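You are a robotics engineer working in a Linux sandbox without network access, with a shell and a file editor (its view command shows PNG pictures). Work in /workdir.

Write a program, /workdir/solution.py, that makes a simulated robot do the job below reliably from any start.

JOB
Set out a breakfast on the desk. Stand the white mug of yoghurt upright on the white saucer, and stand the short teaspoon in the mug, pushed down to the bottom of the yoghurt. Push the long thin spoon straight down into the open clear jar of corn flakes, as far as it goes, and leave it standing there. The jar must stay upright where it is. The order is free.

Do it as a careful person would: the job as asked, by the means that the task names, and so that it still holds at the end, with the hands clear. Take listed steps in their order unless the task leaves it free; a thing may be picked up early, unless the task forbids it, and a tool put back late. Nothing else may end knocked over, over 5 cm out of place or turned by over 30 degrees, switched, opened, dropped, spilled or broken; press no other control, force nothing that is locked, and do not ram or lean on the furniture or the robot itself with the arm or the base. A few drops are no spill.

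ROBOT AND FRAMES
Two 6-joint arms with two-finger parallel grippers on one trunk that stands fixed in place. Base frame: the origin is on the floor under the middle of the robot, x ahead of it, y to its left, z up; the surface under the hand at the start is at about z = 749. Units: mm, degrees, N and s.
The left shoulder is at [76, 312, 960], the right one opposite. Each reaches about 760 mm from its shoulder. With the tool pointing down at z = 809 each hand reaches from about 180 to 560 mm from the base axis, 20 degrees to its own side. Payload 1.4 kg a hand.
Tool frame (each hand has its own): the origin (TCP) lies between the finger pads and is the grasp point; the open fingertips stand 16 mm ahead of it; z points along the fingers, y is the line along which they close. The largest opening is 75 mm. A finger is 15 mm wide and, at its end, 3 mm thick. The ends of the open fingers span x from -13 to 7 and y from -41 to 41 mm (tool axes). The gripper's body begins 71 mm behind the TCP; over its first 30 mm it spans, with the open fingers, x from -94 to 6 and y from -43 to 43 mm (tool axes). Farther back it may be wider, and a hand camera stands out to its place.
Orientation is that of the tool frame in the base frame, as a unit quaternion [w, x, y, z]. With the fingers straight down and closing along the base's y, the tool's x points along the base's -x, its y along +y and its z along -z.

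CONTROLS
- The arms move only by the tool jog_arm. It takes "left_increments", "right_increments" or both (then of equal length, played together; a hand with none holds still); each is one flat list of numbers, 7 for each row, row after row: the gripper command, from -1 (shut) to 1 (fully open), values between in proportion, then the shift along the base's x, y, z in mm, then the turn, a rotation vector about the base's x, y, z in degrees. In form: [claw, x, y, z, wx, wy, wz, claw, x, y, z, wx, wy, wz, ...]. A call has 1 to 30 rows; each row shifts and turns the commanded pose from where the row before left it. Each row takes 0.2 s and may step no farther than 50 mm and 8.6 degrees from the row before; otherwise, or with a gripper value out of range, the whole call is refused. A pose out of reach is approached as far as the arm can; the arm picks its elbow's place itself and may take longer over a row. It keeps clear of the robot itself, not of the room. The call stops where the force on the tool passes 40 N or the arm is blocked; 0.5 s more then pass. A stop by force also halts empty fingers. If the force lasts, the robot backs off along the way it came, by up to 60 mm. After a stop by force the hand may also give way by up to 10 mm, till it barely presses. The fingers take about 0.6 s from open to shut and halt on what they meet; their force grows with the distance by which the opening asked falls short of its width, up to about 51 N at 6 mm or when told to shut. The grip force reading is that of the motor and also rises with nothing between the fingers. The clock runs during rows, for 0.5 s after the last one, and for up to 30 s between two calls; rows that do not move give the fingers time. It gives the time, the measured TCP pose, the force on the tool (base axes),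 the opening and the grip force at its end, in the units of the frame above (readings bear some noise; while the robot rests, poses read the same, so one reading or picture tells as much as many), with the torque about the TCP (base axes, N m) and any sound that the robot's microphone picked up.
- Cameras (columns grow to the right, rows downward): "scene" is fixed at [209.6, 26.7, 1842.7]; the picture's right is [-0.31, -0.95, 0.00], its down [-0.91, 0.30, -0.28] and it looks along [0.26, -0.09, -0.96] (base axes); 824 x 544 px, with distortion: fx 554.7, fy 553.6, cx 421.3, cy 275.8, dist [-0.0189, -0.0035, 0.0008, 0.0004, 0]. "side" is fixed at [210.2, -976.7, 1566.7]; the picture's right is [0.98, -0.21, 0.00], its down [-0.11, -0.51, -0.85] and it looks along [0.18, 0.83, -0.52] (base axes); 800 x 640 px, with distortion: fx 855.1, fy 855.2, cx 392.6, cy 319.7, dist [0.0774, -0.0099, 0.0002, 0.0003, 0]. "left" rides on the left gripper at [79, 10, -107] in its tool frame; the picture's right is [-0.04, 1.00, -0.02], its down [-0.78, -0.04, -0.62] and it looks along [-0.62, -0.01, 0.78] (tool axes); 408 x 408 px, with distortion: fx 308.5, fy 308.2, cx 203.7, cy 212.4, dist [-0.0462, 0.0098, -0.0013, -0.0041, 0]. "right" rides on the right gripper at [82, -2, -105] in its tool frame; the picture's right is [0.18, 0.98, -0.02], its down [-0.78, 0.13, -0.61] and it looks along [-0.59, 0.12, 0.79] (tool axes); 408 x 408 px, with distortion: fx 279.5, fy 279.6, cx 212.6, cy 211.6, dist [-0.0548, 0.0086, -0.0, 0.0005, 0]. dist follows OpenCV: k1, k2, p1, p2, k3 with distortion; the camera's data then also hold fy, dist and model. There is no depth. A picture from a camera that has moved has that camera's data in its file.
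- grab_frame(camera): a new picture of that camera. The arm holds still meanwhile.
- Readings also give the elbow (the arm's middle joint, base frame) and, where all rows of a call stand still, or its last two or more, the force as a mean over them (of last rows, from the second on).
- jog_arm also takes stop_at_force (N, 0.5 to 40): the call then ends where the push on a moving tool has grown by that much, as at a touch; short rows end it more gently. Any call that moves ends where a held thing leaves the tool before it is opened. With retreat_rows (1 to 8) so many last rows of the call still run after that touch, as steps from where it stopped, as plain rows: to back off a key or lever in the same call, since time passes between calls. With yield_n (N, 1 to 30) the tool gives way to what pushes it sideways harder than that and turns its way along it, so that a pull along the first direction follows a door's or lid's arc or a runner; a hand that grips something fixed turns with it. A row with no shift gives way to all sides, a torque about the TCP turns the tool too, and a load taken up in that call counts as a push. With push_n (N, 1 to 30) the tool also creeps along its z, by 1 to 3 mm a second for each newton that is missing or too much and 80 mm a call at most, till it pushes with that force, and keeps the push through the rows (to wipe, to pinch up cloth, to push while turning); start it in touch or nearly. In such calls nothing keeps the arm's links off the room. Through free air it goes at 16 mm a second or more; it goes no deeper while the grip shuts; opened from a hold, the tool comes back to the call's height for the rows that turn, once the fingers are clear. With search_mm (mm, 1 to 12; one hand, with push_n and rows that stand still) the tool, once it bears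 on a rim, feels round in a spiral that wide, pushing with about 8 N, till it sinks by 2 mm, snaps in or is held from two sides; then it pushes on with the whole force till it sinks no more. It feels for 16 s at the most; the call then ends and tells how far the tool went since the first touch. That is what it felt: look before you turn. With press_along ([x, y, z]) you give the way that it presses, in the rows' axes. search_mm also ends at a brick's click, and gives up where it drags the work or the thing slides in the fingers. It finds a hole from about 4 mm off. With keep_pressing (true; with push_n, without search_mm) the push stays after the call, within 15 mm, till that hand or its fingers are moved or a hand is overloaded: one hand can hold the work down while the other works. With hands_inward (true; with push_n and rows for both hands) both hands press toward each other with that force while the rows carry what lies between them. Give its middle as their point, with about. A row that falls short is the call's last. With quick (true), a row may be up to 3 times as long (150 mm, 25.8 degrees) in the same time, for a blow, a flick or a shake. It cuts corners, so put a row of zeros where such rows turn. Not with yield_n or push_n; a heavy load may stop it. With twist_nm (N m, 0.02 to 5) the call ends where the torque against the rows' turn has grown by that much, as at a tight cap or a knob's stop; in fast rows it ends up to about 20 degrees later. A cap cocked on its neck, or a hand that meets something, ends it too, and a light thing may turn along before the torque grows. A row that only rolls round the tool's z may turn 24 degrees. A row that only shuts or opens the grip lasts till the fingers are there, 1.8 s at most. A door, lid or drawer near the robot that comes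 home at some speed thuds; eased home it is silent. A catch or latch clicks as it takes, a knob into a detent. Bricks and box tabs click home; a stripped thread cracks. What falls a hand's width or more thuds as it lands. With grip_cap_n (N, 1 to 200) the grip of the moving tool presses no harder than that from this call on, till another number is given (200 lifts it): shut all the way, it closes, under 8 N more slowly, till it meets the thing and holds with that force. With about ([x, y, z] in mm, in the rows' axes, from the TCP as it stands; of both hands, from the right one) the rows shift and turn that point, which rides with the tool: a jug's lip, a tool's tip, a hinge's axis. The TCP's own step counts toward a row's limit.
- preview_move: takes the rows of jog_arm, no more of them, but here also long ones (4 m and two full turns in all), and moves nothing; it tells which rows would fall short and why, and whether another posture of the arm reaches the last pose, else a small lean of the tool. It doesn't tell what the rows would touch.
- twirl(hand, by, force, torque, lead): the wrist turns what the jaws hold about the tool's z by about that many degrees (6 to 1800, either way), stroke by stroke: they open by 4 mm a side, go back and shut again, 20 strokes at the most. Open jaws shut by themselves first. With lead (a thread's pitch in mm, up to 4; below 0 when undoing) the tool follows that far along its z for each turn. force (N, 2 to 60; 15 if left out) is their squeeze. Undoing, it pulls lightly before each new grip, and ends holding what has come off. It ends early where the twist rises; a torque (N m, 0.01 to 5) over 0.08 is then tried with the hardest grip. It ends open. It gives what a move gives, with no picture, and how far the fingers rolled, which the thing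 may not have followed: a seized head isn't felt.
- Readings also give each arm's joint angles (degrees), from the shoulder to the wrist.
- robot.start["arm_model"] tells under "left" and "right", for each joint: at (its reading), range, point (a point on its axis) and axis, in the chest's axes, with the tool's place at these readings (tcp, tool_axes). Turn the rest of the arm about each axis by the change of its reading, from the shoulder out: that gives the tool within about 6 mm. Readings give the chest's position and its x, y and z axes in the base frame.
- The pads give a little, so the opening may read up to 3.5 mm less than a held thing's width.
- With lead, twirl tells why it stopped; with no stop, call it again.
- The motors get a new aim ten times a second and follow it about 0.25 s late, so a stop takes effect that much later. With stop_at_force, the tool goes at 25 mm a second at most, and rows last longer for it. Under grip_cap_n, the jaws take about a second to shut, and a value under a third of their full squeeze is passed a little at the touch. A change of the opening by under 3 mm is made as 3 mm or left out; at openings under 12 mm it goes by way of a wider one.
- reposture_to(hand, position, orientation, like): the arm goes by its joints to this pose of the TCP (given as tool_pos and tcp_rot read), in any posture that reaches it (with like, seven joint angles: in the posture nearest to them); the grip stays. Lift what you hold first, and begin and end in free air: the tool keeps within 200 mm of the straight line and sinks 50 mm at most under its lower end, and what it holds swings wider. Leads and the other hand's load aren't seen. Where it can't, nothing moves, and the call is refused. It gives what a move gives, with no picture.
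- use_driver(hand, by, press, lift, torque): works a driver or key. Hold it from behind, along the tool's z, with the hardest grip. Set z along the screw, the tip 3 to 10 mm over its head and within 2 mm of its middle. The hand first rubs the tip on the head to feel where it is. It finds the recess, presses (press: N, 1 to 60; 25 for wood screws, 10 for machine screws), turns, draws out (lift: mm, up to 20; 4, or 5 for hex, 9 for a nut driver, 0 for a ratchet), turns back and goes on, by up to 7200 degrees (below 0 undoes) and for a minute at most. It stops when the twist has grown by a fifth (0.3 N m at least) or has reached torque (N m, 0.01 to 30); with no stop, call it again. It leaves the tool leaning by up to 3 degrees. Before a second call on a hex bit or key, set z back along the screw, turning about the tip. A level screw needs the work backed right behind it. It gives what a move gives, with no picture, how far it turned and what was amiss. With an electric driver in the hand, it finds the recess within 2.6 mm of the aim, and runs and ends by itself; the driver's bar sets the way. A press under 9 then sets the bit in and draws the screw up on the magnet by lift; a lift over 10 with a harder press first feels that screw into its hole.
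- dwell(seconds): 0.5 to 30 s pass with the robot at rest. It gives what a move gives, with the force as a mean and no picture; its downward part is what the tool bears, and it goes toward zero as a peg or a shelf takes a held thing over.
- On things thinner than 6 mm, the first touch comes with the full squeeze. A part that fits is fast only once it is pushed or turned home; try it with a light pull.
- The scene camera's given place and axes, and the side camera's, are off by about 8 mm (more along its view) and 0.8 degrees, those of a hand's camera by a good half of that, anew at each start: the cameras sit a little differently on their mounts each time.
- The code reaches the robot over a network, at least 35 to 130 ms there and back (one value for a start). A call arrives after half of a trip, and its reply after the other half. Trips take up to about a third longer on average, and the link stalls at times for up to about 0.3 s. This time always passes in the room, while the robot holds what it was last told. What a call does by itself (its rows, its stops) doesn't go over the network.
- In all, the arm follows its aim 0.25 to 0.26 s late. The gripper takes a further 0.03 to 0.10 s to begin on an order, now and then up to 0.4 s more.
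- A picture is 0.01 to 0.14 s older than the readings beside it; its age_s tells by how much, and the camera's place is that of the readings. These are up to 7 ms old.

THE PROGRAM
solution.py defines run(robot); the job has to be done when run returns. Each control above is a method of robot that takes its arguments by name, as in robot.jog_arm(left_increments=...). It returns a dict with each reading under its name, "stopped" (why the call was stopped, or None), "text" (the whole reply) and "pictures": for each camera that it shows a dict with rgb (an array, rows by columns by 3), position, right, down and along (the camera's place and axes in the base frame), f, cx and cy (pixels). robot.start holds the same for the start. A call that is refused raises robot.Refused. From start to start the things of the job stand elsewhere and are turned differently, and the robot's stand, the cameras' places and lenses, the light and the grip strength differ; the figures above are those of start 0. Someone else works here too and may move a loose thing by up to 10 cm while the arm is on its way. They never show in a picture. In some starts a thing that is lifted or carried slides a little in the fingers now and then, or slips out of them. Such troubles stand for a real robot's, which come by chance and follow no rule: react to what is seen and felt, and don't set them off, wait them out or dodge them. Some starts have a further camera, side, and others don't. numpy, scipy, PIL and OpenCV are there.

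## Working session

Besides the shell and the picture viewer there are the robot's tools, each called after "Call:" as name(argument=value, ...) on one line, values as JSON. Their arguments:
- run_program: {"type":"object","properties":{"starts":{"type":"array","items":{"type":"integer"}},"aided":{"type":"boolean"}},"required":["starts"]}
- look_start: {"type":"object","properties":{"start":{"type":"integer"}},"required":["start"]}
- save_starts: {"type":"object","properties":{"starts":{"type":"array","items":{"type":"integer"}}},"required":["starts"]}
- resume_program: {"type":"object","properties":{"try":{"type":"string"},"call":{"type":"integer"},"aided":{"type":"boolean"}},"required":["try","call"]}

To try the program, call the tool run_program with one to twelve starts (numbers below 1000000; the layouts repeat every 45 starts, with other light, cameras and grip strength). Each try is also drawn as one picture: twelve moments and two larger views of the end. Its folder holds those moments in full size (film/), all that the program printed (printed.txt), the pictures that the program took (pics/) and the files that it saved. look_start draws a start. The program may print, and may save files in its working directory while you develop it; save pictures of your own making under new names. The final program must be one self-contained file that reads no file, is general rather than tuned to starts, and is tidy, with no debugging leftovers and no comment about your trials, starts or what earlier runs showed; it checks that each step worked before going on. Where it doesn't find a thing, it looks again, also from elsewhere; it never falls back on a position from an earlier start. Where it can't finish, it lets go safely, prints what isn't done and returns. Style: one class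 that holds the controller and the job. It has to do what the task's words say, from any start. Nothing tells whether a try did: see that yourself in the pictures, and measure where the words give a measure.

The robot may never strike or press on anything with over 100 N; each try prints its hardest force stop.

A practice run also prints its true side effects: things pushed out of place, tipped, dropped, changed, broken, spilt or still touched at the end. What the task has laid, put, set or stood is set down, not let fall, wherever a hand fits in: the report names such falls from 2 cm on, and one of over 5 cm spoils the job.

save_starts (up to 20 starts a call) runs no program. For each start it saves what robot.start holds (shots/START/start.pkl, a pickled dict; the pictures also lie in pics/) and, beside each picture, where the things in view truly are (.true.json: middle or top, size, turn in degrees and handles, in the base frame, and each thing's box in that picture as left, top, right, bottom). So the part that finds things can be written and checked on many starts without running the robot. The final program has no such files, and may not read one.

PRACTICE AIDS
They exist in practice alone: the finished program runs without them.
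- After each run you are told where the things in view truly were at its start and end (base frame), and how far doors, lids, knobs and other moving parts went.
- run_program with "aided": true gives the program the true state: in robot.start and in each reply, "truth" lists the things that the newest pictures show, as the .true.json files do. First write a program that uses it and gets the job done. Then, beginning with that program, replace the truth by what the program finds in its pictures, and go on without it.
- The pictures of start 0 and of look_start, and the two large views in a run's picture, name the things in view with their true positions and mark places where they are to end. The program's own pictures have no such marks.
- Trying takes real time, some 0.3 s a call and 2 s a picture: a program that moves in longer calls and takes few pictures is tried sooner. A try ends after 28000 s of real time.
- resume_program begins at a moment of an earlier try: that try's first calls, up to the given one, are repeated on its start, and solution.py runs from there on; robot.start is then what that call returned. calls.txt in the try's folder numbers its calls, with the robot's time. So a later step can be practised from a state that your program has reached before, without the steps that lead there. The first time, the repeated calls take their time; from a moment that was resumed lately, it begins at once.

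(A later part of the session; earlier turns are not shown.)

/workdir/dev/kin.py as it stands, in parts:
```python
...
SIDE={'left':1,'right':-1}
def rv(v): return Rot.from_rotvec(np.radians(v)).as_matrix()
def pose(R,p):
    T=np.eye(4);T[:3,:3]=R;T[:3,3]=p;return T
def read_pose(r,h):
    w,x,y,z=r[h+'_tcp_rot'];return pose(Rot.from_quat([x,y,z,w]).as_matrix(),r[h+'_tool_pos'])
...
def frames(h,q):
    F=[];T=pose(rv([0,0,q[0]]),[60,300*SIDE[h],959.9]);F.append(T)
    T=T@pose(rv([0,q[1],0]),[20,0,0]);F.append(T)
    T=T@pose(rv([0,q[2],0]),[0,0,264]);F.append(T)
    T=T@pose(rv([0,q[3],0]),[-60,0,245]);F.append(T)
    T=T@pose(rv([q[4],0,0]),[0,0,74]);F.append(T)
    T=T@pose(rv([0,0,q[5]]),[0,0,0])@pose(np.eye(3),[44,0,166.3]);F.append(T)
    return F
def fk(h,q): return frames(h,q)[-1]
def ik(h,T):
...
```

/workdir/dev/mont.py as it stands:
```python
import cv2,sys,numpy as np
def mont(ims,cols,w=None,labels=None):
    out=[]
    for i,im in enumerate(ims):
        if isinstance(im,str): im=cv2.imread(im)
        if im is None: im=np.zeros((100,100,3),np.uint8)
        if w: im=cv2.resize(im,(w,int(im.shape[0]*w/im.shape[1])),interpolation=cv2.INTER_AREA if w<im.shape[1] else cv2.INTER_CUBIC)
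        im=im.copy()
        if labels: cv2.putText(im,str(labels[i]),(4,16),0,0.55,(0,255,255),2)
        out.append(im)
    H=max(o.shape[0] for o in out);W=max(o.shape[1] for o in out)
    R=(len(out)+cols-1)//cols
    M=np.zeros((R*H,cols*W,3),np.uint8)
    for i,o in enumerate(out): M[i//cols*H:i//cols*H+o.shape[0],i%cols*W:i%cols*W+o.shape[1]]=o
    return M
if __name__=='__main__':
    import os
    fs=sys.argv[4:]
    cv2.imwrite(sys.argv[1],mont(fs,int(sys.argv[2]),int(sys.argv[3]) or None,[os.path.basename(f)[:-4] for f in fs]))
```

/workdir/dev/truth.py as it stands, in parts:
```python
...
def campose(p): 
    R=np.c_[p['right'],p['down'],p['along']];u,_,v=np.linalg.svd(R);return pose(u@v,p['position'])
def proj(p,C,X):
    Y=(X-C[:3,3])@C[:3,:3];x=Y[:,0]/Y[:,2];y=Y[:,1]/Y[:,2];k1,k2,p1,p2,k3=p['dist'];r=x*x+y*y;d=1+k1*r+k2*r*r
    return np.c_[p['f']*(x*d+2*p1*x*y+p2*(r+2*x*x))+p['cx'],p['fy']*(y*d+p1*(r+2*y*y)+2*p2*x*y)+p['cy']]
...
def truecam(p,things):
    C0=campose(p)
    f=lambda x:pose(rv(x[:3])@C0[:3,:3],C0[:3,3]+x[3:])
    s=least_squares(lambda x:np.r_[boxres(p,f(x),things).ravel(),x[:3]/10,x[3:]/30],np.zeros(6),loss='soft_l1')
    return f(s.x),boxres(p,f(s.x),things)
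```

```bash
cd /workdir/dev; cat >> truth.py <<'E'
STARTS=[i for i in list(range(46))+[65,83] if i not in (23,25)]
def load(i): return pickle.load(open(f'/workdir/shots/{i}/start.pkl','rb'))
def things(i,c='scene'): return json.load(open(f'/workdir/shots/{i}/pics/000_{c}.true.json'))['things']
def allthings(i):
    d={}
    for c in ['left','right','side','scene']:
        d.update({t['name']:t for t in things(i,c)})
    return d
def deskframe(d):
    t=d['desk drawer'];c=np.array(t['centre']);h=np.array(t['handles'][0]);a=np.degrees(np.arctan2(c[1]-h[1],c[0]-h[0]))
    return pose(rv([0,0,a]),[c[0],c[1],d['saucer']['foot_top_z'][0]])
def ortho(p,C,F,x0,x1,y0,y1,s):
    xs=np.arange(x1,x0,-s);ys=np.arange(y1,y0,-s);Y,X=np.meshgrid(ys,xs)
    P=np.c_[X.ravel(),Y.ravel(),np.zeros(X.size)]@F[:3,:3].T+F[:3,3]
    u=proj(p,C,P).astype(np.float32).reshape(*X.shape,2)
    return cv2.remap(p['rgb'],u,None,cv2.INTER_CUBIC)
E
python3 -c "
from truth import *
from mont import *
np.set_printoptions(precision=1,suppress=True,linewidth=200)
O=[];E=[];R={}
for i in STARTS:
    s=load(i);p=s['pictures']['scene'];C,r=truecam(p,things(i));C0=campose(p);d=allthings(i);F=deskframe(d)
    e=np.r_[np.degrees(Rot.from_matrix(C[:3,:3]@C0[:3,:3].T).as_rotvec()),C[:3,3]-C0[:3,3]];E.append(e)
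    Fi=np.linalg.inv(F)
    for n,t in d.items(): R.setdefault(n,[]).append(np.r_[(Fi@np.r_[t['centre'],1])[:3],(t.get('yaw',0)-np.degrees(np.arctan2(F[1,0],F[0,0]))+180)%360-180])
    if i<6: print(i,e,np.sqrt((r**2).mean()),F[:3,3],np.degrees(np.arctan2(F[1,0],F[0,0])))
    R.setdefault('F',[]).append(np.r_[F[:3,3],np.degrees(np.arctan2(F[1,0],F[0,0]))])
    O.append(ortho(p,C,F,-250,450,-550,550,2)[:,:,::-1])
print(np.std(E,0))
for n in R: print(n,np.min(R[n],0),np.max(R[n],0))
print(np.sort(np.array(R['F'])[:,3]))
cv2.imwrite('m1.png',mont(O[:5]+[np.median(O,0).astype(np.uint8)],3))
"
```

```text
0 [-0.4  0.  -0.5  0.9  6.2 11.6] 1.8443805575337187 [419.  31. 749.] 2.2394759379518785
1 [-0.3  1.1 -0.4 15.   2.7 -6.5] 1.9047573312456132 [486.  79. 743.] 0.9601745666663432
2 [-0.2  0.1 -0.2 19.8 -2.4 -4. ] 5.329780131276177 [449. -85. 757.] -4.816915296492629
3 [ 0.4  1.7 -0.4 18.6 14.8 20.7] 1.712626837996907 [491. -22. 742.] 2.252044345402555
4 [ 0.5  0.1  0.3 14.6  2.6  9.3] 3.7046250360444617 [445.  -3. 743.] 4.153853086951188
5 [-0.3  0.2  1.3 -4.1  9.1 -2.9] 6.259524704603449 [431.  56. 751.] 1.6000247151477376
[ 0.5  0.6  0.5  9.4  8.3 10.1]
diner mug [ 172.7 -327.    47.  -175.4] [286.4 -11.   47.  144.9]
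saucer [ -29.4 -268.7   10.  -179.6] [114.9 -69.2  11.  179.4]
teaspoon [-132.4 -242.9    2.  -165. ] [-11.   66.4   3.  158.1]
soda spoon [-119.7  -58.7    2.  -160.1] [ 58.  220.1   3.  119.6]
corn flakes jar [  -4.9  -72.5   75.  -179.8] [173.2 130.4  75.  177.2]
dial [ -93.8 -402.7   47.   -49.1] [  34.  -226.1   48.    38.4]
kitchen timer [ -93.8 -402.7   17.  -145.6] [  34.  -226.1   18.   -30.3]
desk fan vanes [ 29.2 118.9 265.  -49.1] [210.  374.7 266.    7. ]
desk fan speed dial [  1.3  98.7  47.  -49.1] [190.5 396.9  48.    7. ]
desk fan [  69.8  147.6  199.  -145.3] [237.9 347.1 200.  -31.9]
permit file drawer [ -22.6 -700.9   41.    -6.7] [ -16.9 -699.3   42.    38.4]
sales ledger [  43.6 -714.5  252.  -180. ] [ 161.2 -672.   253.   179.6]
desk drawer [  -0.    -0.  -108.   -49.1] [   0.     0.  -108.    38.4]
F [ 346.  -337.   741.   -38.4] [549.  397.  760.   49.1]
corn flakes jar cap [ 182.6  -36.9    8.  -172.8] [296.  126.    8.  178.5]
[-38.4 -38.4  -7.   -5.1  -4.8  -4.8  -4.5  -4.2  -4.2  -3.9  -3.8  -3.2  -3.2  -2.9  -2.9  -1.6  -1.   -1.    0.    0.    0.3   0.3   1.    1.    1.3   1.3   1.6   1.6   1.6   2.2   2.2   2.3   2.6
   2.6   3.2   3.5   3.9   4.2   4.5   5.5   6.1   6.4   6.4   6.7  49.1  49.1]
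```

View /workdir/dev/m1.png

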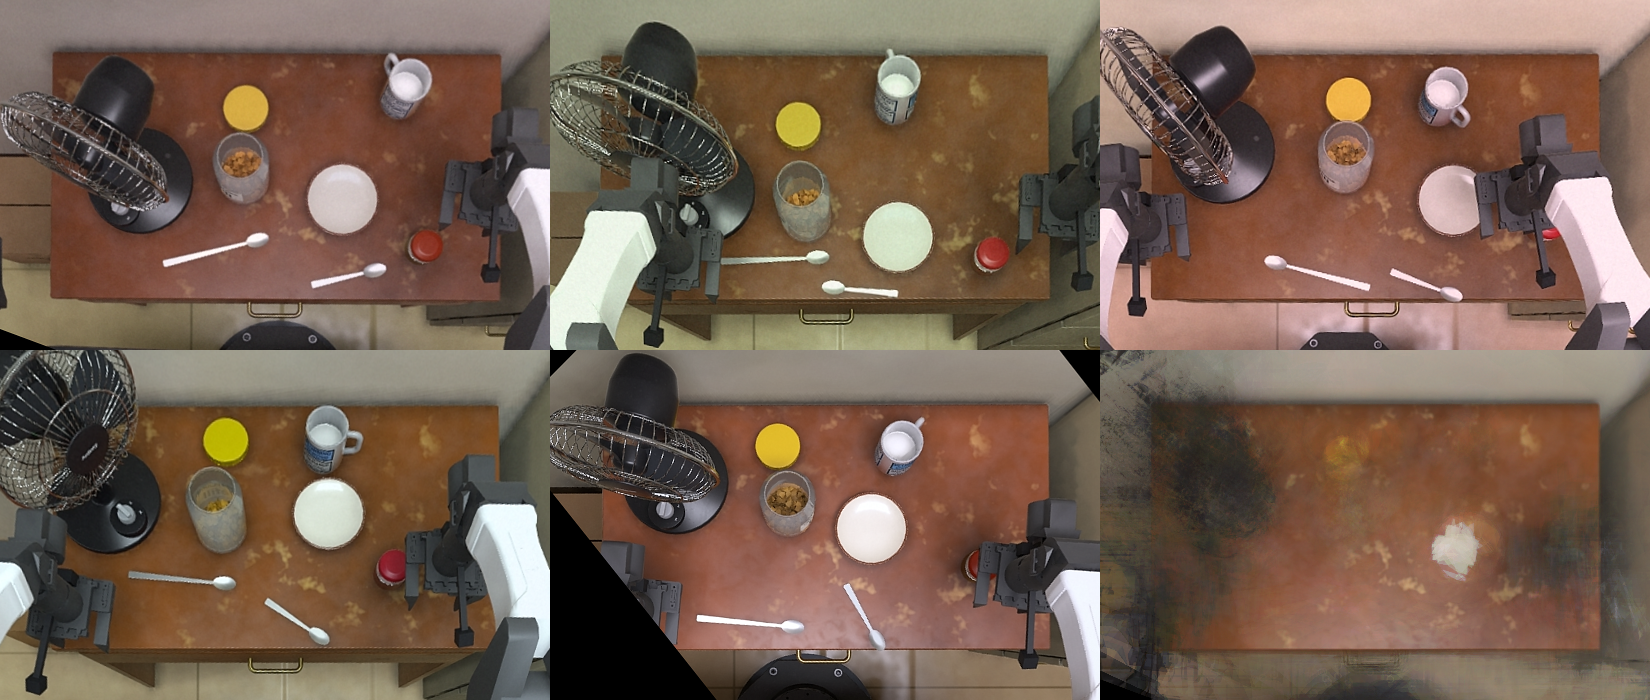

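```bash
cd /workdir/dev; cat > reg0.py <<'E'
from truth import *
from mont import mont
S=2.0
def grid(z):
    xs=np.arange(200,860,S);ys=np.arange(-480,500,S);Y,X=np.meshgrid(ys,xs);return np.dstack([X,Y,np.full(X.shape,z)])
def tex(p,C,G):
    im=cv2.GaussianBlur(p['rgb'].astype(np.float32),(0,0),0.7);L=np.log(im+8)
    red=L[...,0]-L[...,1];m=((red>0.2)&(red<0.95)&(L[...,1]-L[...,2]<0.9)).astype(np.uint8);m=cv2.erode(m,np.ones((5,5)))
    P=G.reshape(-1,3);Y=(P-C[:3,3])@C[:3,:3];u=proj(p,C,P);u[(Y[:,2]<0.6*np.linalg.norm(Y,axis=1))|(np.linalg.norm(Y,axis=1)>2.5*(C[2,3]-P[:,2]))]=-9
    u=u.astype(np.float32).reshape(*G.shape[:2],2)
    g=cv2.remap(L[...,1],u,None,cv2.INTER_LINEAR);m=cv2.remap(m,u,None,cv2.INTER_NEAREST).astype(np.float32)
    bl=lambda s:cv2.GaussianBlur(g*m,(0,0),s)/(cv2.GaussianBlur(m,(0,0),s)+1e-4)
    return np.clip((bl(0.9)-bl(4))*m,-.15,.15),m
def matches(a,ma,b,mb,R,step=12,h=14):
    out=[]
    for i in range(h+R,a.shape[0]-h-R,step):
        for j in range(h+R,a.shape[1]-h-R,step):
            if ma[i-h:i+h+1,j-h:j+h+1].mean()<0.7 or mb[i-h:i+h+1,j-h:j+h+1].mean()<0.6: continue
            c=cv2.matchTemplate(b[i-h-R:i+h+R+1,j-h-R:j+h+R+1],a[i-h:i+h+1,j-h:j+h+1],cv2.TM_CCOEFF_NORMED)
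            y,x=np.unravel_index(c.argmax(),c.shape)
            if c[y,x]<0.6 or min(x,y)==0 or max(x,y)==2*R: continue
            sub=lambda l,m,r:0.5*(l-r)/(l-2*m+r)
            out.append([i,j,y-R+sub(*c[y-1:y+2,x]),x-R+sub(*c[y,x-1:x+2]),c[y,x]])
    return np.array(out).reshape(-1,5)
def register(p,C0,G,b,mb):
    C=C0.copy();a,ma=tex(p,C,G)
    if ma.sum()<3000: return None
    best=(-1,)
    for yaw in (-6,-4,-2,0,2,4,6):
      for pitch in (-4,0,4):
       for roll in (-4,0,4):
        C=pose(rv([roll,pitch,yaw])@C0[:3,:3],C0[:3,3]);a,ma=tex(p,C,G)
        c=cv2.matchTemplate(np.pad(b,20),a,cv2.TM_CCORR)/np.sqrt((a*a).sum()+1e-6);y,x=np.unravel_index(c.argmax(),c.shape)
        if c[y,x]>best[0]: C[:2,3]+=[(y-20)*S,(x-20)*S];best=(c[y,x],C)
    C=best[1]
    for R in (8,4,3,2):
        a,ma=tex(p,C,G);M=matches(a,ma,b,mb,R)
        if len(M)<10: return None
        P=G[M[:,0].astype(int),M[:,1].astype(int)];u=proj(p,C,P);Q=P+np.c_[M[:,2:4]*S,np.zeros(len(M))]
        f=lambda x:pose(rv(x[:3])@C[:3,:3],C[:3,3]+x[3:])
        s=least_squares(lambda x:(proj(p,f(x),Q)-u).ravel(),np.zeros(6),loss='cauchy');C=f(s.x)
    return C,len(M),np.median(np.abs(s.fun)),u,Q
if __name__=='__main__':
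  np.set_printoptions(precision=1,suppress=True,linewidth=200,sign=' ',floatmode='fixed')
  OUT={}
  for st in (0,45):
    L=pickle.load(open(f'../runs/005_start{st}/log.pkl','rb'));p=L[0][1]['pictures']['scene']
    th=[t for t in things(st) if t['name']!='kitchen timer'];C,r=truecam(p,th);print(np.abs(r).mean())
    G=grid(749.3);b,mb=tex(p,C,G);OUT[st]=[]
    for k,r,cmd in L[:-4]:
        if k in('jog','start'): last=r
        if k in('right','start'):
            p=r['pictures']['right'];C0=campose(p);o=register(p,C0,G,b,mb);T=read_pose(last,'right')
            if o:
                C=o[0];Tt=C@np.linalg.inv(C0)@T;E=np.linalg.inv(T)@Tt;OUT[st].append((ik('right',T),T,C0,C,o[3],o[4],p))
                print(np.round(ik('right',T)).astype(int),o[1],round(o[2],2),'rot base',np.degrees(Rot.from_matrix(Tt[:3,:3]@T[:3,:3].T).as_rotvec()),'tool',np.degrees(Rot.from_matrix(E[:3,:3]).as_rotvec()),'tcp',Tt[:3,3]-T[:3,3])
  pickle.dump(OUT,open('reg0.pkl','wb'))
E
time python3 reg0.py
```

```text
0.41198213248694626
[  0  27  93  60   0   0] 53 0.19 rot base [ 0.9 -1.7 -5.4] tool [-0.9 -1.7  5.4] tcp [-2.5  4.1  7.5]
[  0  25  80  76   0   0] 89 0.16 rot base [ 0.7 -1.8 -5.3] tool [-0.8 -1.8  5.3] tcp [-2.1  4.1  7.4]
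[16 33 65 81  0 -3] 113 0.16 rot base [ 1.1 -1.5 -5.5] tool [-0.5 -1.8  5.5] tcp [-4.2  2.1  7.5]
[27 42 51 86  0 -3] 126 0.18 rot base [ 1.1 -1.3 -5.4] tool [-0.2 -1.6  5.4] tcp [-4.9  1.8  7.6]
[ 32  35  71  75   0   1] 102 0.2 rot base [ 0.7 -1.3 -5.6] tool [-0.0 -1.5  5.6] tcp [-5.2  2.1  6.9]
[ 36  26  91  63   0   5] 64 0.19 rot base [ 0.8 -1.3 -5.5] tool [-0.1 -1.5  5.5] tcp [-5.4  2.1  6.6]
[ 41  24  94  62   0 -39] 17 0.49 rot base [ 5.2  3.5 -0.0] tool [-4.4 -4.4  0.0] tcp [  5.7 -13.5  -8.6]
[ 44  17 104  60   0 -86] 21 0.23 rot base [ 1.4 -0.3 -5.6] tool [ 1.1 -0.9  5.6] tcp [ -1.6 -11.1   6.9]
[ 28  25  91  63   0  57] 116 0.21 rot base [ 0.4 -1.3 -5.3] tool [-1.0 -0.9  5.3] tcp [ 1.5  6.4  8.1]
[  27   20  100   60    0   96] 49 0.29 rot base [ 0.1 -1.1 -5.3] tool [-1.1 -0.3  5.3] tcp [ 6.0  4.7  7.8]
[ 27  21  87  61 -22 -61] 53 0.19 rot base [ 0.8  1.3 -4.7] tool [ 0.7 -0.9  4.8] tcp [-4.5 -9.8  7.9]
[ 21  23  83  54   0   0] 101 0.15 rot base [ 2.6 -0.6 -4.7] tool [-0.5 -1.5  5.1] tcp [-7.8  1.2  7.8]
[ 14  29  79  37   2   3] 59 0.14 rot base [ 3.4 -0.8 -4.1] tool [-0.3 -1.4  5.2] tcp [-9.4  3.3  6.8]
[ 10  34  85  11   0   0] 15 0.16 rot base [ 4.9 -0.1 -2.3] tool [-1.3 -1.0  5.1] tcp [-4.2 -0.0  3.2]
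[ 26  14  91  47 -11 -20] 94 0.16 rot base [ 2.5  0.7 -4.6] tool [ 0.4 -1.4  5.1] tcp [-9.3 -4.9  6.8]
[ 17  -7 132  25  -7 -11] 66 0.16 rot base [ 3.0 -0.0 -4.6] tool [ 0.1 -1.5  5.3] tcp [-9.4 -0.8  7.3]
[27 42 51 86  0 -4] 131 0.18 rot base [ 1.1 -1.2 -5.5] tool [-0.3 -1.6  5.5] tcp [-4.3  1.2  7.9]
[27 42 51 86  0 -4] 107 0.19 rot base [ 1.0 -1.2 -5.5] tool [-0.2 -1.6  5.5] tcp [-4.6  1.5  8.0]
0.38289120336715143
[  0  27  93  60   0   0] 34 0.15 rot base [ 1.1 -1.4 -6.3] tool [-1.1 -1.5  6.2] tcp [-2.1 -1.6 -3.3]
[  0  25  80  76   0   0] 70 0.18 rot base [ 0.7 -1.3 -6.3] tool [-0.8 -1.3  6.3] tcp [-1.0 -0.7 -3.2]
[16 33 66 81  0 -3] 93 0.23 rot base [ 0.9 -1.2 -6.3] tool [-0.4 -1.5  6.3] tcp [-2.0  0.0 -2.9]
[27 42 52 86  0 -3] 80 0.21 rot base [ 0.6 -1.2 -6.3] tool [ 0.2 -1.4  6.3] tcp [-2.0  1.1 -3.4]
[ 32  35  71  75   0   1] 54 0.19 rot base [ 0.7 -0.9 -6.3] tool [-0.3 -1.1  6.3] tcp [-1.7 -1.5 -3.5]
[ 36  27  91  64   0   5] 40 0.19 rot base [ 0.4 -0.9 -6.5] tool [ 0.0 -1.0  6.5] tcp [-2.6  0.3 -3.2]
[ 41  24  95  62   0 -39] 20 0.24 rot base [ 0.8 -0.3 -6.0] tool [ 0.1 -0.9  6.0] tcp [ 0.6 -0.2 -6.1]
[ 28  26  91  63   0  57] 85 0.21 rot base [ 0.6 -1.0 -6.2] tool [-1.0 -0.6  6.2] tcp [-1.3  2.0 -3.0]
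[ 27  21  99  61   0  96] 20 0.28 rot base [ 0.3 -0.4 -6.3] tool [-0.5  0.2  6.3] tcp [ 1.6  2.6 -1.7]
[ 26  20  87  61 -22 -61] 28 0.18 rot base [ 0.7  1.4 -5.5] tool [ 1.1 -0.7  5.6] tcp [-1.6 -1.0 -2.2]
[ 21  23  83  54   0   1] 78 0.17 rot base [ 2.6 -0.3 -5.5] tool [-0.3 -1.2  5.9] tcp [-2.1  0.3 -1.9]
[ 15  30  77  39   2   3] 47 0.22 rot base [ 3.7 -0.7 -4.9] tool [-0.1 -1.4  6.1] tcp [-2.6  0.8 -1.8]
[ 10  34  84  11   0   0] 13 0.13 rot base [ 3.8 -0.2 -5.1] tool [ 1.6 -0.9  6.1] tcp [-9.3  2.2  6.6]
[ 26  15  90  47 -11 -20] 68 0.19 rot base [ 2.4  1.2 -5.3] tool [ 0.5 -1.0  5.8] tcp [-1.3 -1.1 -1.2]
[ 21 -13 142  -8  -7  -4] 10 0.11 rot base [ 3.5  2.1 -4.3] tool [ 1.6  0.1  5.7] tcp [-3.5 10.2  5.9]
[ 17  -7 132  25  -7 -12] 38 0.2 rot base [ 3.1  0.6 -5.2] tool [ 0.0 -1.1  6.0] tcp [-1.2 -1.1 -0.5]
[27 42 52 86  0 -3] 81 0.19 rot base [ 0.8 -1.2 -6.3] tool [-0.0 -1.4  6.3] tcp [-1.6 -0.2 -3.6]
[27 42 52 86  0 -3] 62 0.17 rot base [ 0.8 -1.1 -6.4] tool [-0.1 -1.4  6.4] tcp [-1.3 -0.4 -3.6]
real	1m7.778s
user	2m0.186s
sys	0m14.123s
```

```bash
cd /workdir/dev; cat > t1.py <<'E'
from truth import *
np.set_printoptions(precision=2,suppress=True,linewidth=200,sign=' ',floatmode='fixed')
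for h in ('right','left'):
  E=[]
  for i in STARTS:
    s=load(i);p=s['pictures'][h];th=[t for t in things(i,h) if t['name']!='kitchen timer'];C,r=truecam(p,th);C0=campose(p);T=read_pose(s,h)
    if len(r)>=2:
        X=np.linalg.inv(T)@C@np.linalg.inv(C0)@T;E.append(np.r_[np.degrees(Rot.from_matrix(X[:3,:3]).as_rotvec()),X[:3,3]])
  E=np.array(E);print(h,len(E),np.median(E,0),E.std(0),E[:,2].round(1))
OUT=pickle.load(open('reg0.pkl','rb'))
def torque(q):
    F=frames('right',q);m=[(1,[0,0,132],1.4),(2,[-50,0,130],1.0),(3,[0,0,60],.45),(4,[0,0,30],.4),(5,[-44,0,-85],.6)];t=np.zeros(6)
    for j in range(1,5):
        ax=F[j][:3,1] if j<4 else F[j][:3,0]
        for k,c,w in m:
            if k>=j: t[j]+=np.cross((F[k]@np.r_[c,1])[:3]-F[j][:3,3],[0,0,-9.8*w])@ax/1000
    return t
for st,V in OUT.items():
  V=[v for v in V if len(v[4])>19];TQ=[torque(v[0]) for v in V]
  for sag in (0,1):
    def model(x,k):
        q,T,C0=V[k][:3];dq=x[:6].copy()
        if sag: dq[1:4]+=x[18:21]*TQ[k][1:4]
        W=pose(rv(x[12:15]),x[15:18]+[450,0,750])@pose(np.eye(3),[-450,0,-750])
        return W@fk('right',q+dq)@np.linalg.inv(T)@C0@pose(rv(x[6:9]),x[9:12])
    pr=np.array([1,1,1,1,1,6,.4,.4,.4,4,4,4,.2,.2,.2,1,1,1,.2,.2,.2])
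    f=lambda x:np.concatenate([(proj(v[6],model(x,k),v[5])-v[4]).ravel() for k,v in enumerate(V)]+[x/pr])
    s=least_squares(f,np.zeros(21),loss='soft_l1');print(st,sag,np.median(abs(s.fun)),s.x)
    print(np.array([np.linalg.norm((proj(v[6],model(s.x,k),v[5])-v[4]).mean(0)) for k,v in enumerate(V)]))
print(np.array(TQ)[:,1:4].T)
E
python3 t1.py
```

```text
right 43 [ -2.65   3.09  -2.25   5.52 -27.09 -21.78] [ 16.70   9.78   6.93  35.20  52.17  72.09] [  2.30   0.40  -8.40  -9.20   9.40 -11.70  -6.40  -9.90   1.60  -5.60  -5.20 -14.40  -1.00   2.10  -0.30  -3.90  -2.40   1.50 -13.10  -1.90   4.30  -6.10   1.70   2.40  -0.90 -11.60 -17.70   1.90
 -19.90  -2.20 -14.30  -0.40 -13.40  -8.00  11.50 -10.30  -1.70  -9.50   1.20  -0.00  -9.50   2.40  -0.30]
left 38 [ -0.13   2.12   3.78  14.37  30.49 -36.69] [  14.32   11.93   10.94   92.50   74.34  144.10] [ 25.30   3.90   6.90  -4.20  15.30   7.70   7.00  -0.60  22.30  45.30  -6.00   9.70   4.40  13.30  -6.70  23.60  -6.00  -1.00   0.40  -3.50 -11.70   3.70  -3.70  11.40  -0.00  -1.20 -11.60   0.80
   9.40  -4.10  14.90   0.90   4.20  -1.00   3.60   8.70   7.90   6.50]
0 0 0.37518411462963286 [ -0.62   1.66   0.51  -1.63  -0.71   5.37  -0.47  -0.13  -0.26   3.90   2.43 -12.23   0.29  -1.63   0.41   2.21  -0.01  11.46   0.00   0.00   0.00]
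[ 0.09  0.25  0.11  0.14  0.54  0.14  1.06  0.58  0.58  0.81  0.78  0.71  1.15  0.91  0.45  0.31]
0 1 0.3697752181032854 [ -0.57  -0.27   0.76  -1.61  -0.71   5.39  -0.42  -0.15  -0.24   3.99   3.06 -12.53   0.11  -1.12   0.40   3.10   0.02   4.08   0.06   0.10  -0.23]
[ 0.22  0.13  0.21  0.15  0.47  0.21  1.11  0.66  0.59  0.88  0.72  0.53  1.08  0.59  0.42  0.33]
45 0 0.3557976274332475 [-0.42  1.48  0.58 -1.86 -0.72  5.84 -0.16 -0.26  0.04 -2.88 -1.67 -3.15  0.11 -1.39  0.19  0.34 -0.31  9.75  0.00  0.00  0.00]
[ 0.37  0.15  0.59  0.20  0.61  0.17  0.69  0.30  0.36  1.31  0.95  0.29  1.24  0.71  0.31  0.49]
45 1 0.35439221124062215 [-0.42  0.64  0.16 -1.87 -0.72  5.89 -0.12 -0.25  0.03 -2.81 -0.98 -3.67  0.04 -1.17  0.21  0.61 -0.18  6.11  0.02  0.16 -0.32]
[ 0.49  0.20  0.58  0.15  0.50  0.15  0.69  0.37  0.36  1.46  0.90  0.22  1.13  0.56  0.31  0.50]
[[ 8.45  8.35  9.38 10.24  9.60  8.46  8.11  8.38  7.71  8.10  8.67  9.87  7.77  4.49 10.25 10.25]
 [ 4.79  4.92  4.92  4.84  4.91  4.82  4.80  4.86  4.78  5.26  5.48  5.83  5.68  5.44  4.84  4.84]
 [ 0.00 -0.02  0.01  0.01 -0.03 -0.02 -0.02  0.01 -0.02  0.32  0.54  0.89  0.74  0.78  0.01  0.01]]
```

```bash
cd /workdir/dev; cat > t2.py <<'E'
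from truth import *
from mont import mont
O=[]
for st in (0,90):
  L=pickle.load(open(f'../runs/005_start{st}/log.pkl','rb'))
  for k in (-7,-5,-3):
    p=L[k][1]['pictures']['right'];r=L[k-1][1];T=read_pose(r,'right');C=np.linalg.inv(T)@campose(p);w=r['right_width']/2
    im=(255*(p['rgb'][:,:,::-1]/255.)**0.6).astype(np.uint8);im=cv2.resize(im,None,fx=1.5,fy=1.5,interpolation=cv2.INTER_CUBIC)
    for s in (-1,1):
        X=np.array([[7,s*w,-55],[7,s*w,16],[7,s*(w+3),16],[-13,s*(w+3),16],[-13,s*w,16],[7,s*w,16],[7,s*w,0],[7,s*(w+3),0]])
        cv2.polylines(im,[np.int32((proj(p,C,X)+.5)*1.5)],False,(0,255,0),1)
    O.append(im[180:])
cv2.imwrite('m1.png',mont(O,3))
E
python3 t2.py
```

```text
(no output)
```

View /workdir/dev/m1.png

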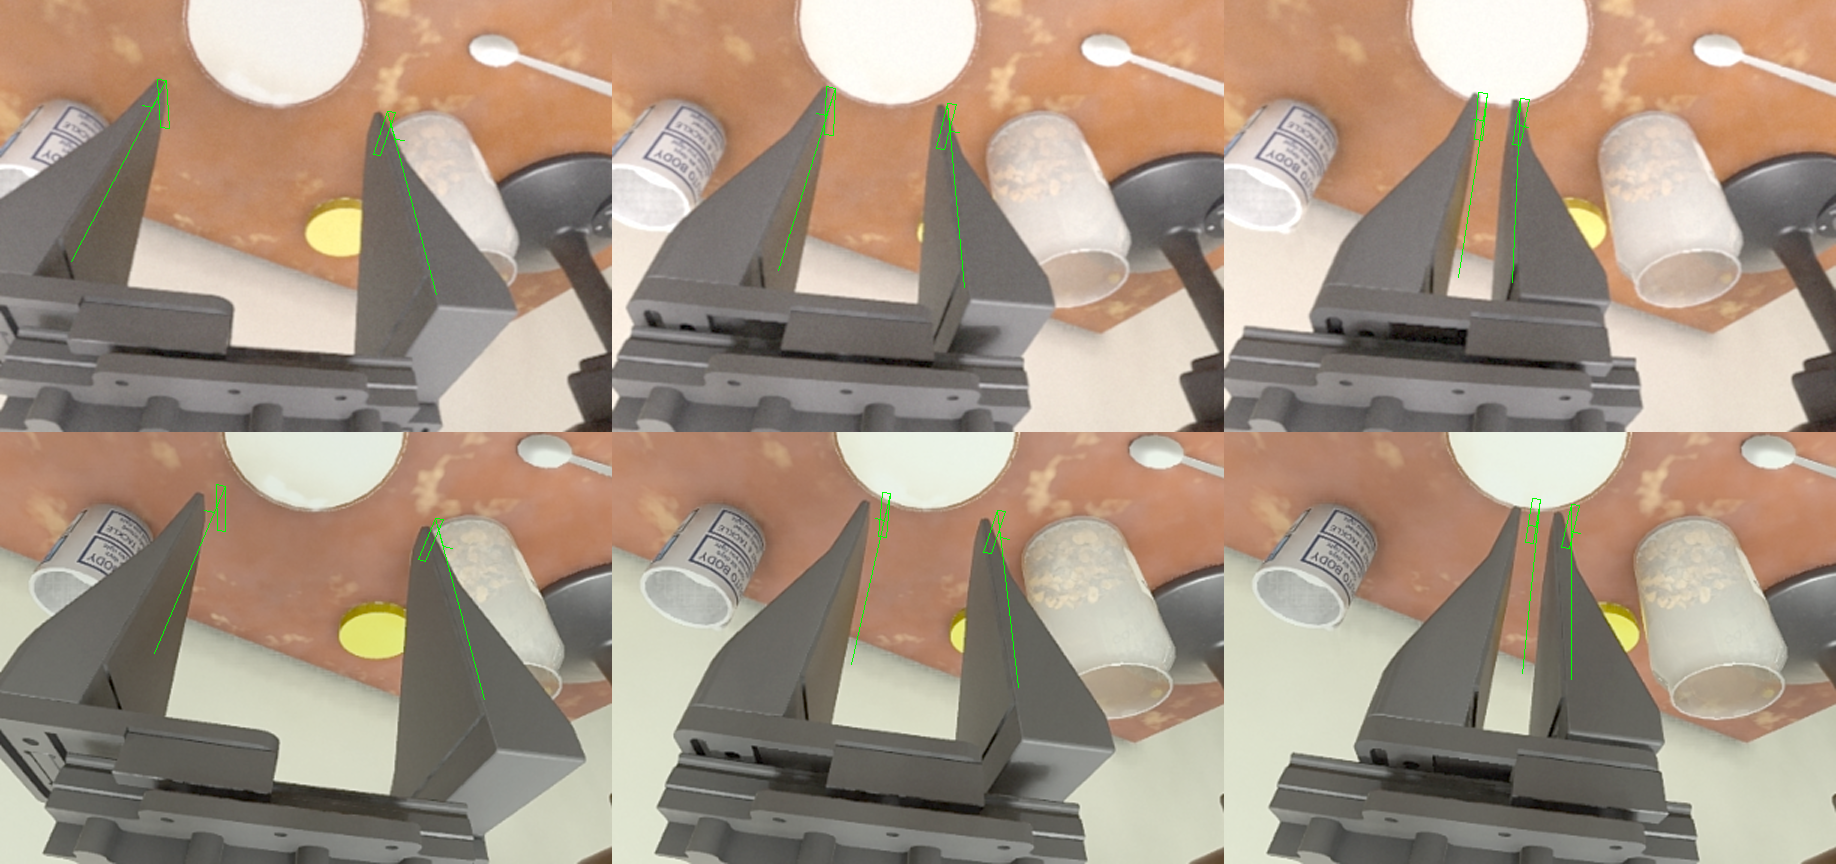

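```bash
cd /workdir/dev; cat > t2.py <<'E'
from truth import *
from mont import mont
np.set_printoptions(precision=1,suppress=True,linewidth=200)
V=[]
for i in STARTS:
    s=load(i)
    for h in SIDE:
        p=s['pictures'][h];C=np.linalg.inv(read_pose(s,h))@campose(p);g=cv2.GaussianBlur(p['rgb'].astype(np.float32),(0,0),.7)[...,0]
        u=proj(p,C,np.array([[6,45,-25],[6,-45,-25.]])).astype(int).clip(0,407);v=g[u[:,1],u[:,0]].max()
        V.append((p,C,(g<v*1.35+8).astype(np.float32)))
def occ(P):
    a=[]
    for p,C,m in V:
        u=proj(p,C,P).astype(np.float32)[None];a.append(cv2.remap(m,u,None,cv2.INTER_LINEAR,borderValue=np.nan)[0])
    return np.nanmean(a,0)
t=np.arange(0,45,.25)
for s in (-1,1):
    out=[]
    for z in (14,12,8,4,0,-5,-10,-15,-20,-25,-30,-35,-40,-45,-50,-55):
        o=occ(np.c_[np.full(len(t),6),s*(37.5+t),np.full(len(t),z)]);k=o.argmax();lv=(o[k]+o[k:].min() if z>-40 else 1.1)/2
        out.append((z,t[k+np.argmax(o[k:]<lv)],o[k]))
    print(s,np.array(out).T)
    out=[];xs=np.arange(-100,6,.5)[::-1]
    for z in (10,0,-10,-20,-30,-40,-50,-55):
        o=occ(np.c_[xs,np.full(len(xs),s*37.5),np.full(len(xs),z)]);out.append((z,xs[np.argmax(o<.55)]))
    print(np.array(out).T)
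zs=np.arange(-100,30,.25)[::-1];ys=np.arange(-90,90,.25);Y,Z=np.meshgrid(ys,zs)
im=np.mean([cv2.remap(m,proj(p,C,np.c_[np.full(Y.size,6),Y.ravel(),Z.ravel()]).astype(np.float32).reshape(*Y.shape,2),None,1) for p,C,m in V],0)
im=cv2.cvtColor((im*255).astype(np.uint8),cv2.COLOR_GRAY2BGR);im[::40,:,1]=128;im[:,::40,1]=128
a=cv2.imread('../runs/004_start0/pics/016_side.png')[190:440,260:430];b=cv2.imread('../shots/1/pics/000_side.png')[10:260,250:480];c=cv2.imread('../shots/20/pics/000_side.png')[320:630,360:690]
f=lambda a:cv2.resize((255*(a/255)**.7).astype(np.uint8),None,fx=520/len(a),fy=520/len(a),interpolation=cv2.INTER_CUBIC)[:520]
cv2.imwrite('m1.png',np.hstack([im,f(a),f(b),f(c)]))
E
python3 t2.py
```

```text
-1 [[ 14.   12.    8.    4.    0.   -5.  -10.  -15.  -20.  -25.  -30.  -35.  -40.  -45.  -50.  -55. ]
 [  7.    7.    6.8   7.    7.5   8.5  10.   12.5  15.   17.   19.2  21.   22.2  24.2  25.2  24.5]
 [  0.5   0.6   0.8   0.9   1.    1.    1.    1.    1.    1.    1.    1.    1.    1.    1.    1. ]]
[[ 10.    0.  -10.  -20.  -30.  -40.  -50.  -55. ]
 [ -9.  -18.5 -27.  -36.5 -40.5   5.5   5.5   5.5]]
1 [[ 14.   12.    8.    4.    0.   -5.  -10.  -15.  -20.  -25.  -30.  -35.  -40.  -45.  -50.  -55. ]
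 [  8.2   7.5   6.    6.2   6.5   7.    8.2  10.   12.   13.8  16.   18.   20.   21.5  24.2  25. ]
 [  0.6   0.6   0.8   0.9   0.9   1.    1.    1.    1.    1.    1.    1.    1.    1.    1.    1. ]]
[[ 10.    0.  -10.  -20.  -30.  -40.  -50.  -55. ]
 [-15.  -23.  -30.5 -38.5 -45.    5.5   5.5   5.5]]
```

View /workdir/dev/m1.png

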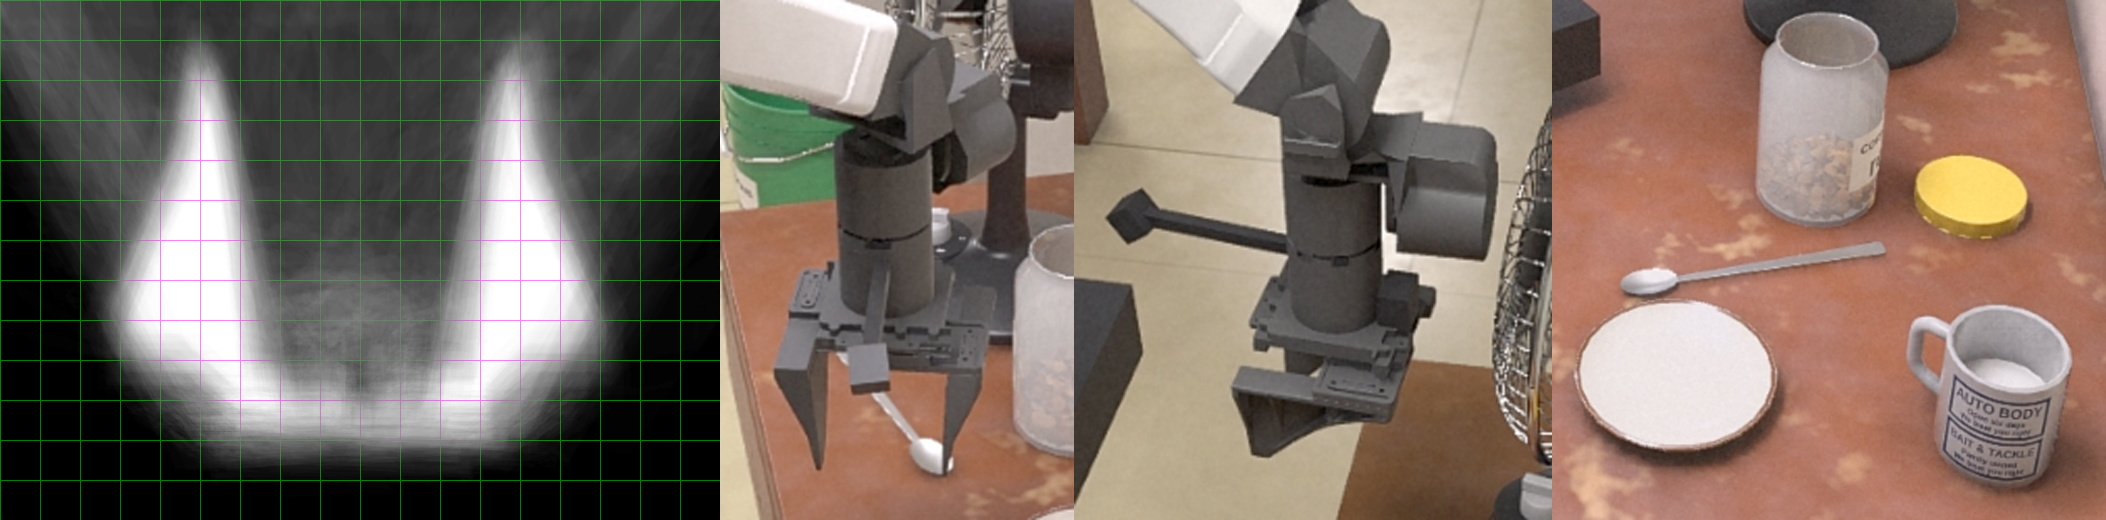

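```bash
cd /workdir/dev; cat > t2.py <<'E'
from truth import *
from mont import mont
O=[]
for i in (4,12,42,70,5):
    s=load(i);p=s['pictures']['scene'];im=ortho(p,campose(p),pose(np.eye(3),[0,0,750]),260,860,-400,400,1.7)
    L=np.log(cv2.GaussianBlur(im.astype(np.float32),(0,0),.6)+10)
    n=lambda f:cv2.cvtColor(np.uint8(np.clip((f-np.percentile(f,1))/(np.percentile(f,99.5)-np.percentile(f,1)),0,1)*255),cv2.COLOR_GRAY2BGR)
    O+=[im[:,:,::-1],n(L[...,1]-L[...,0]),n(L[...,2]-L[...,0]),n(L[...,2]-.5*L[...,0])]
cv2.imwrite('m1.png',mont(O,4))
E
python3 t2.py
```

```text
(no output)
```

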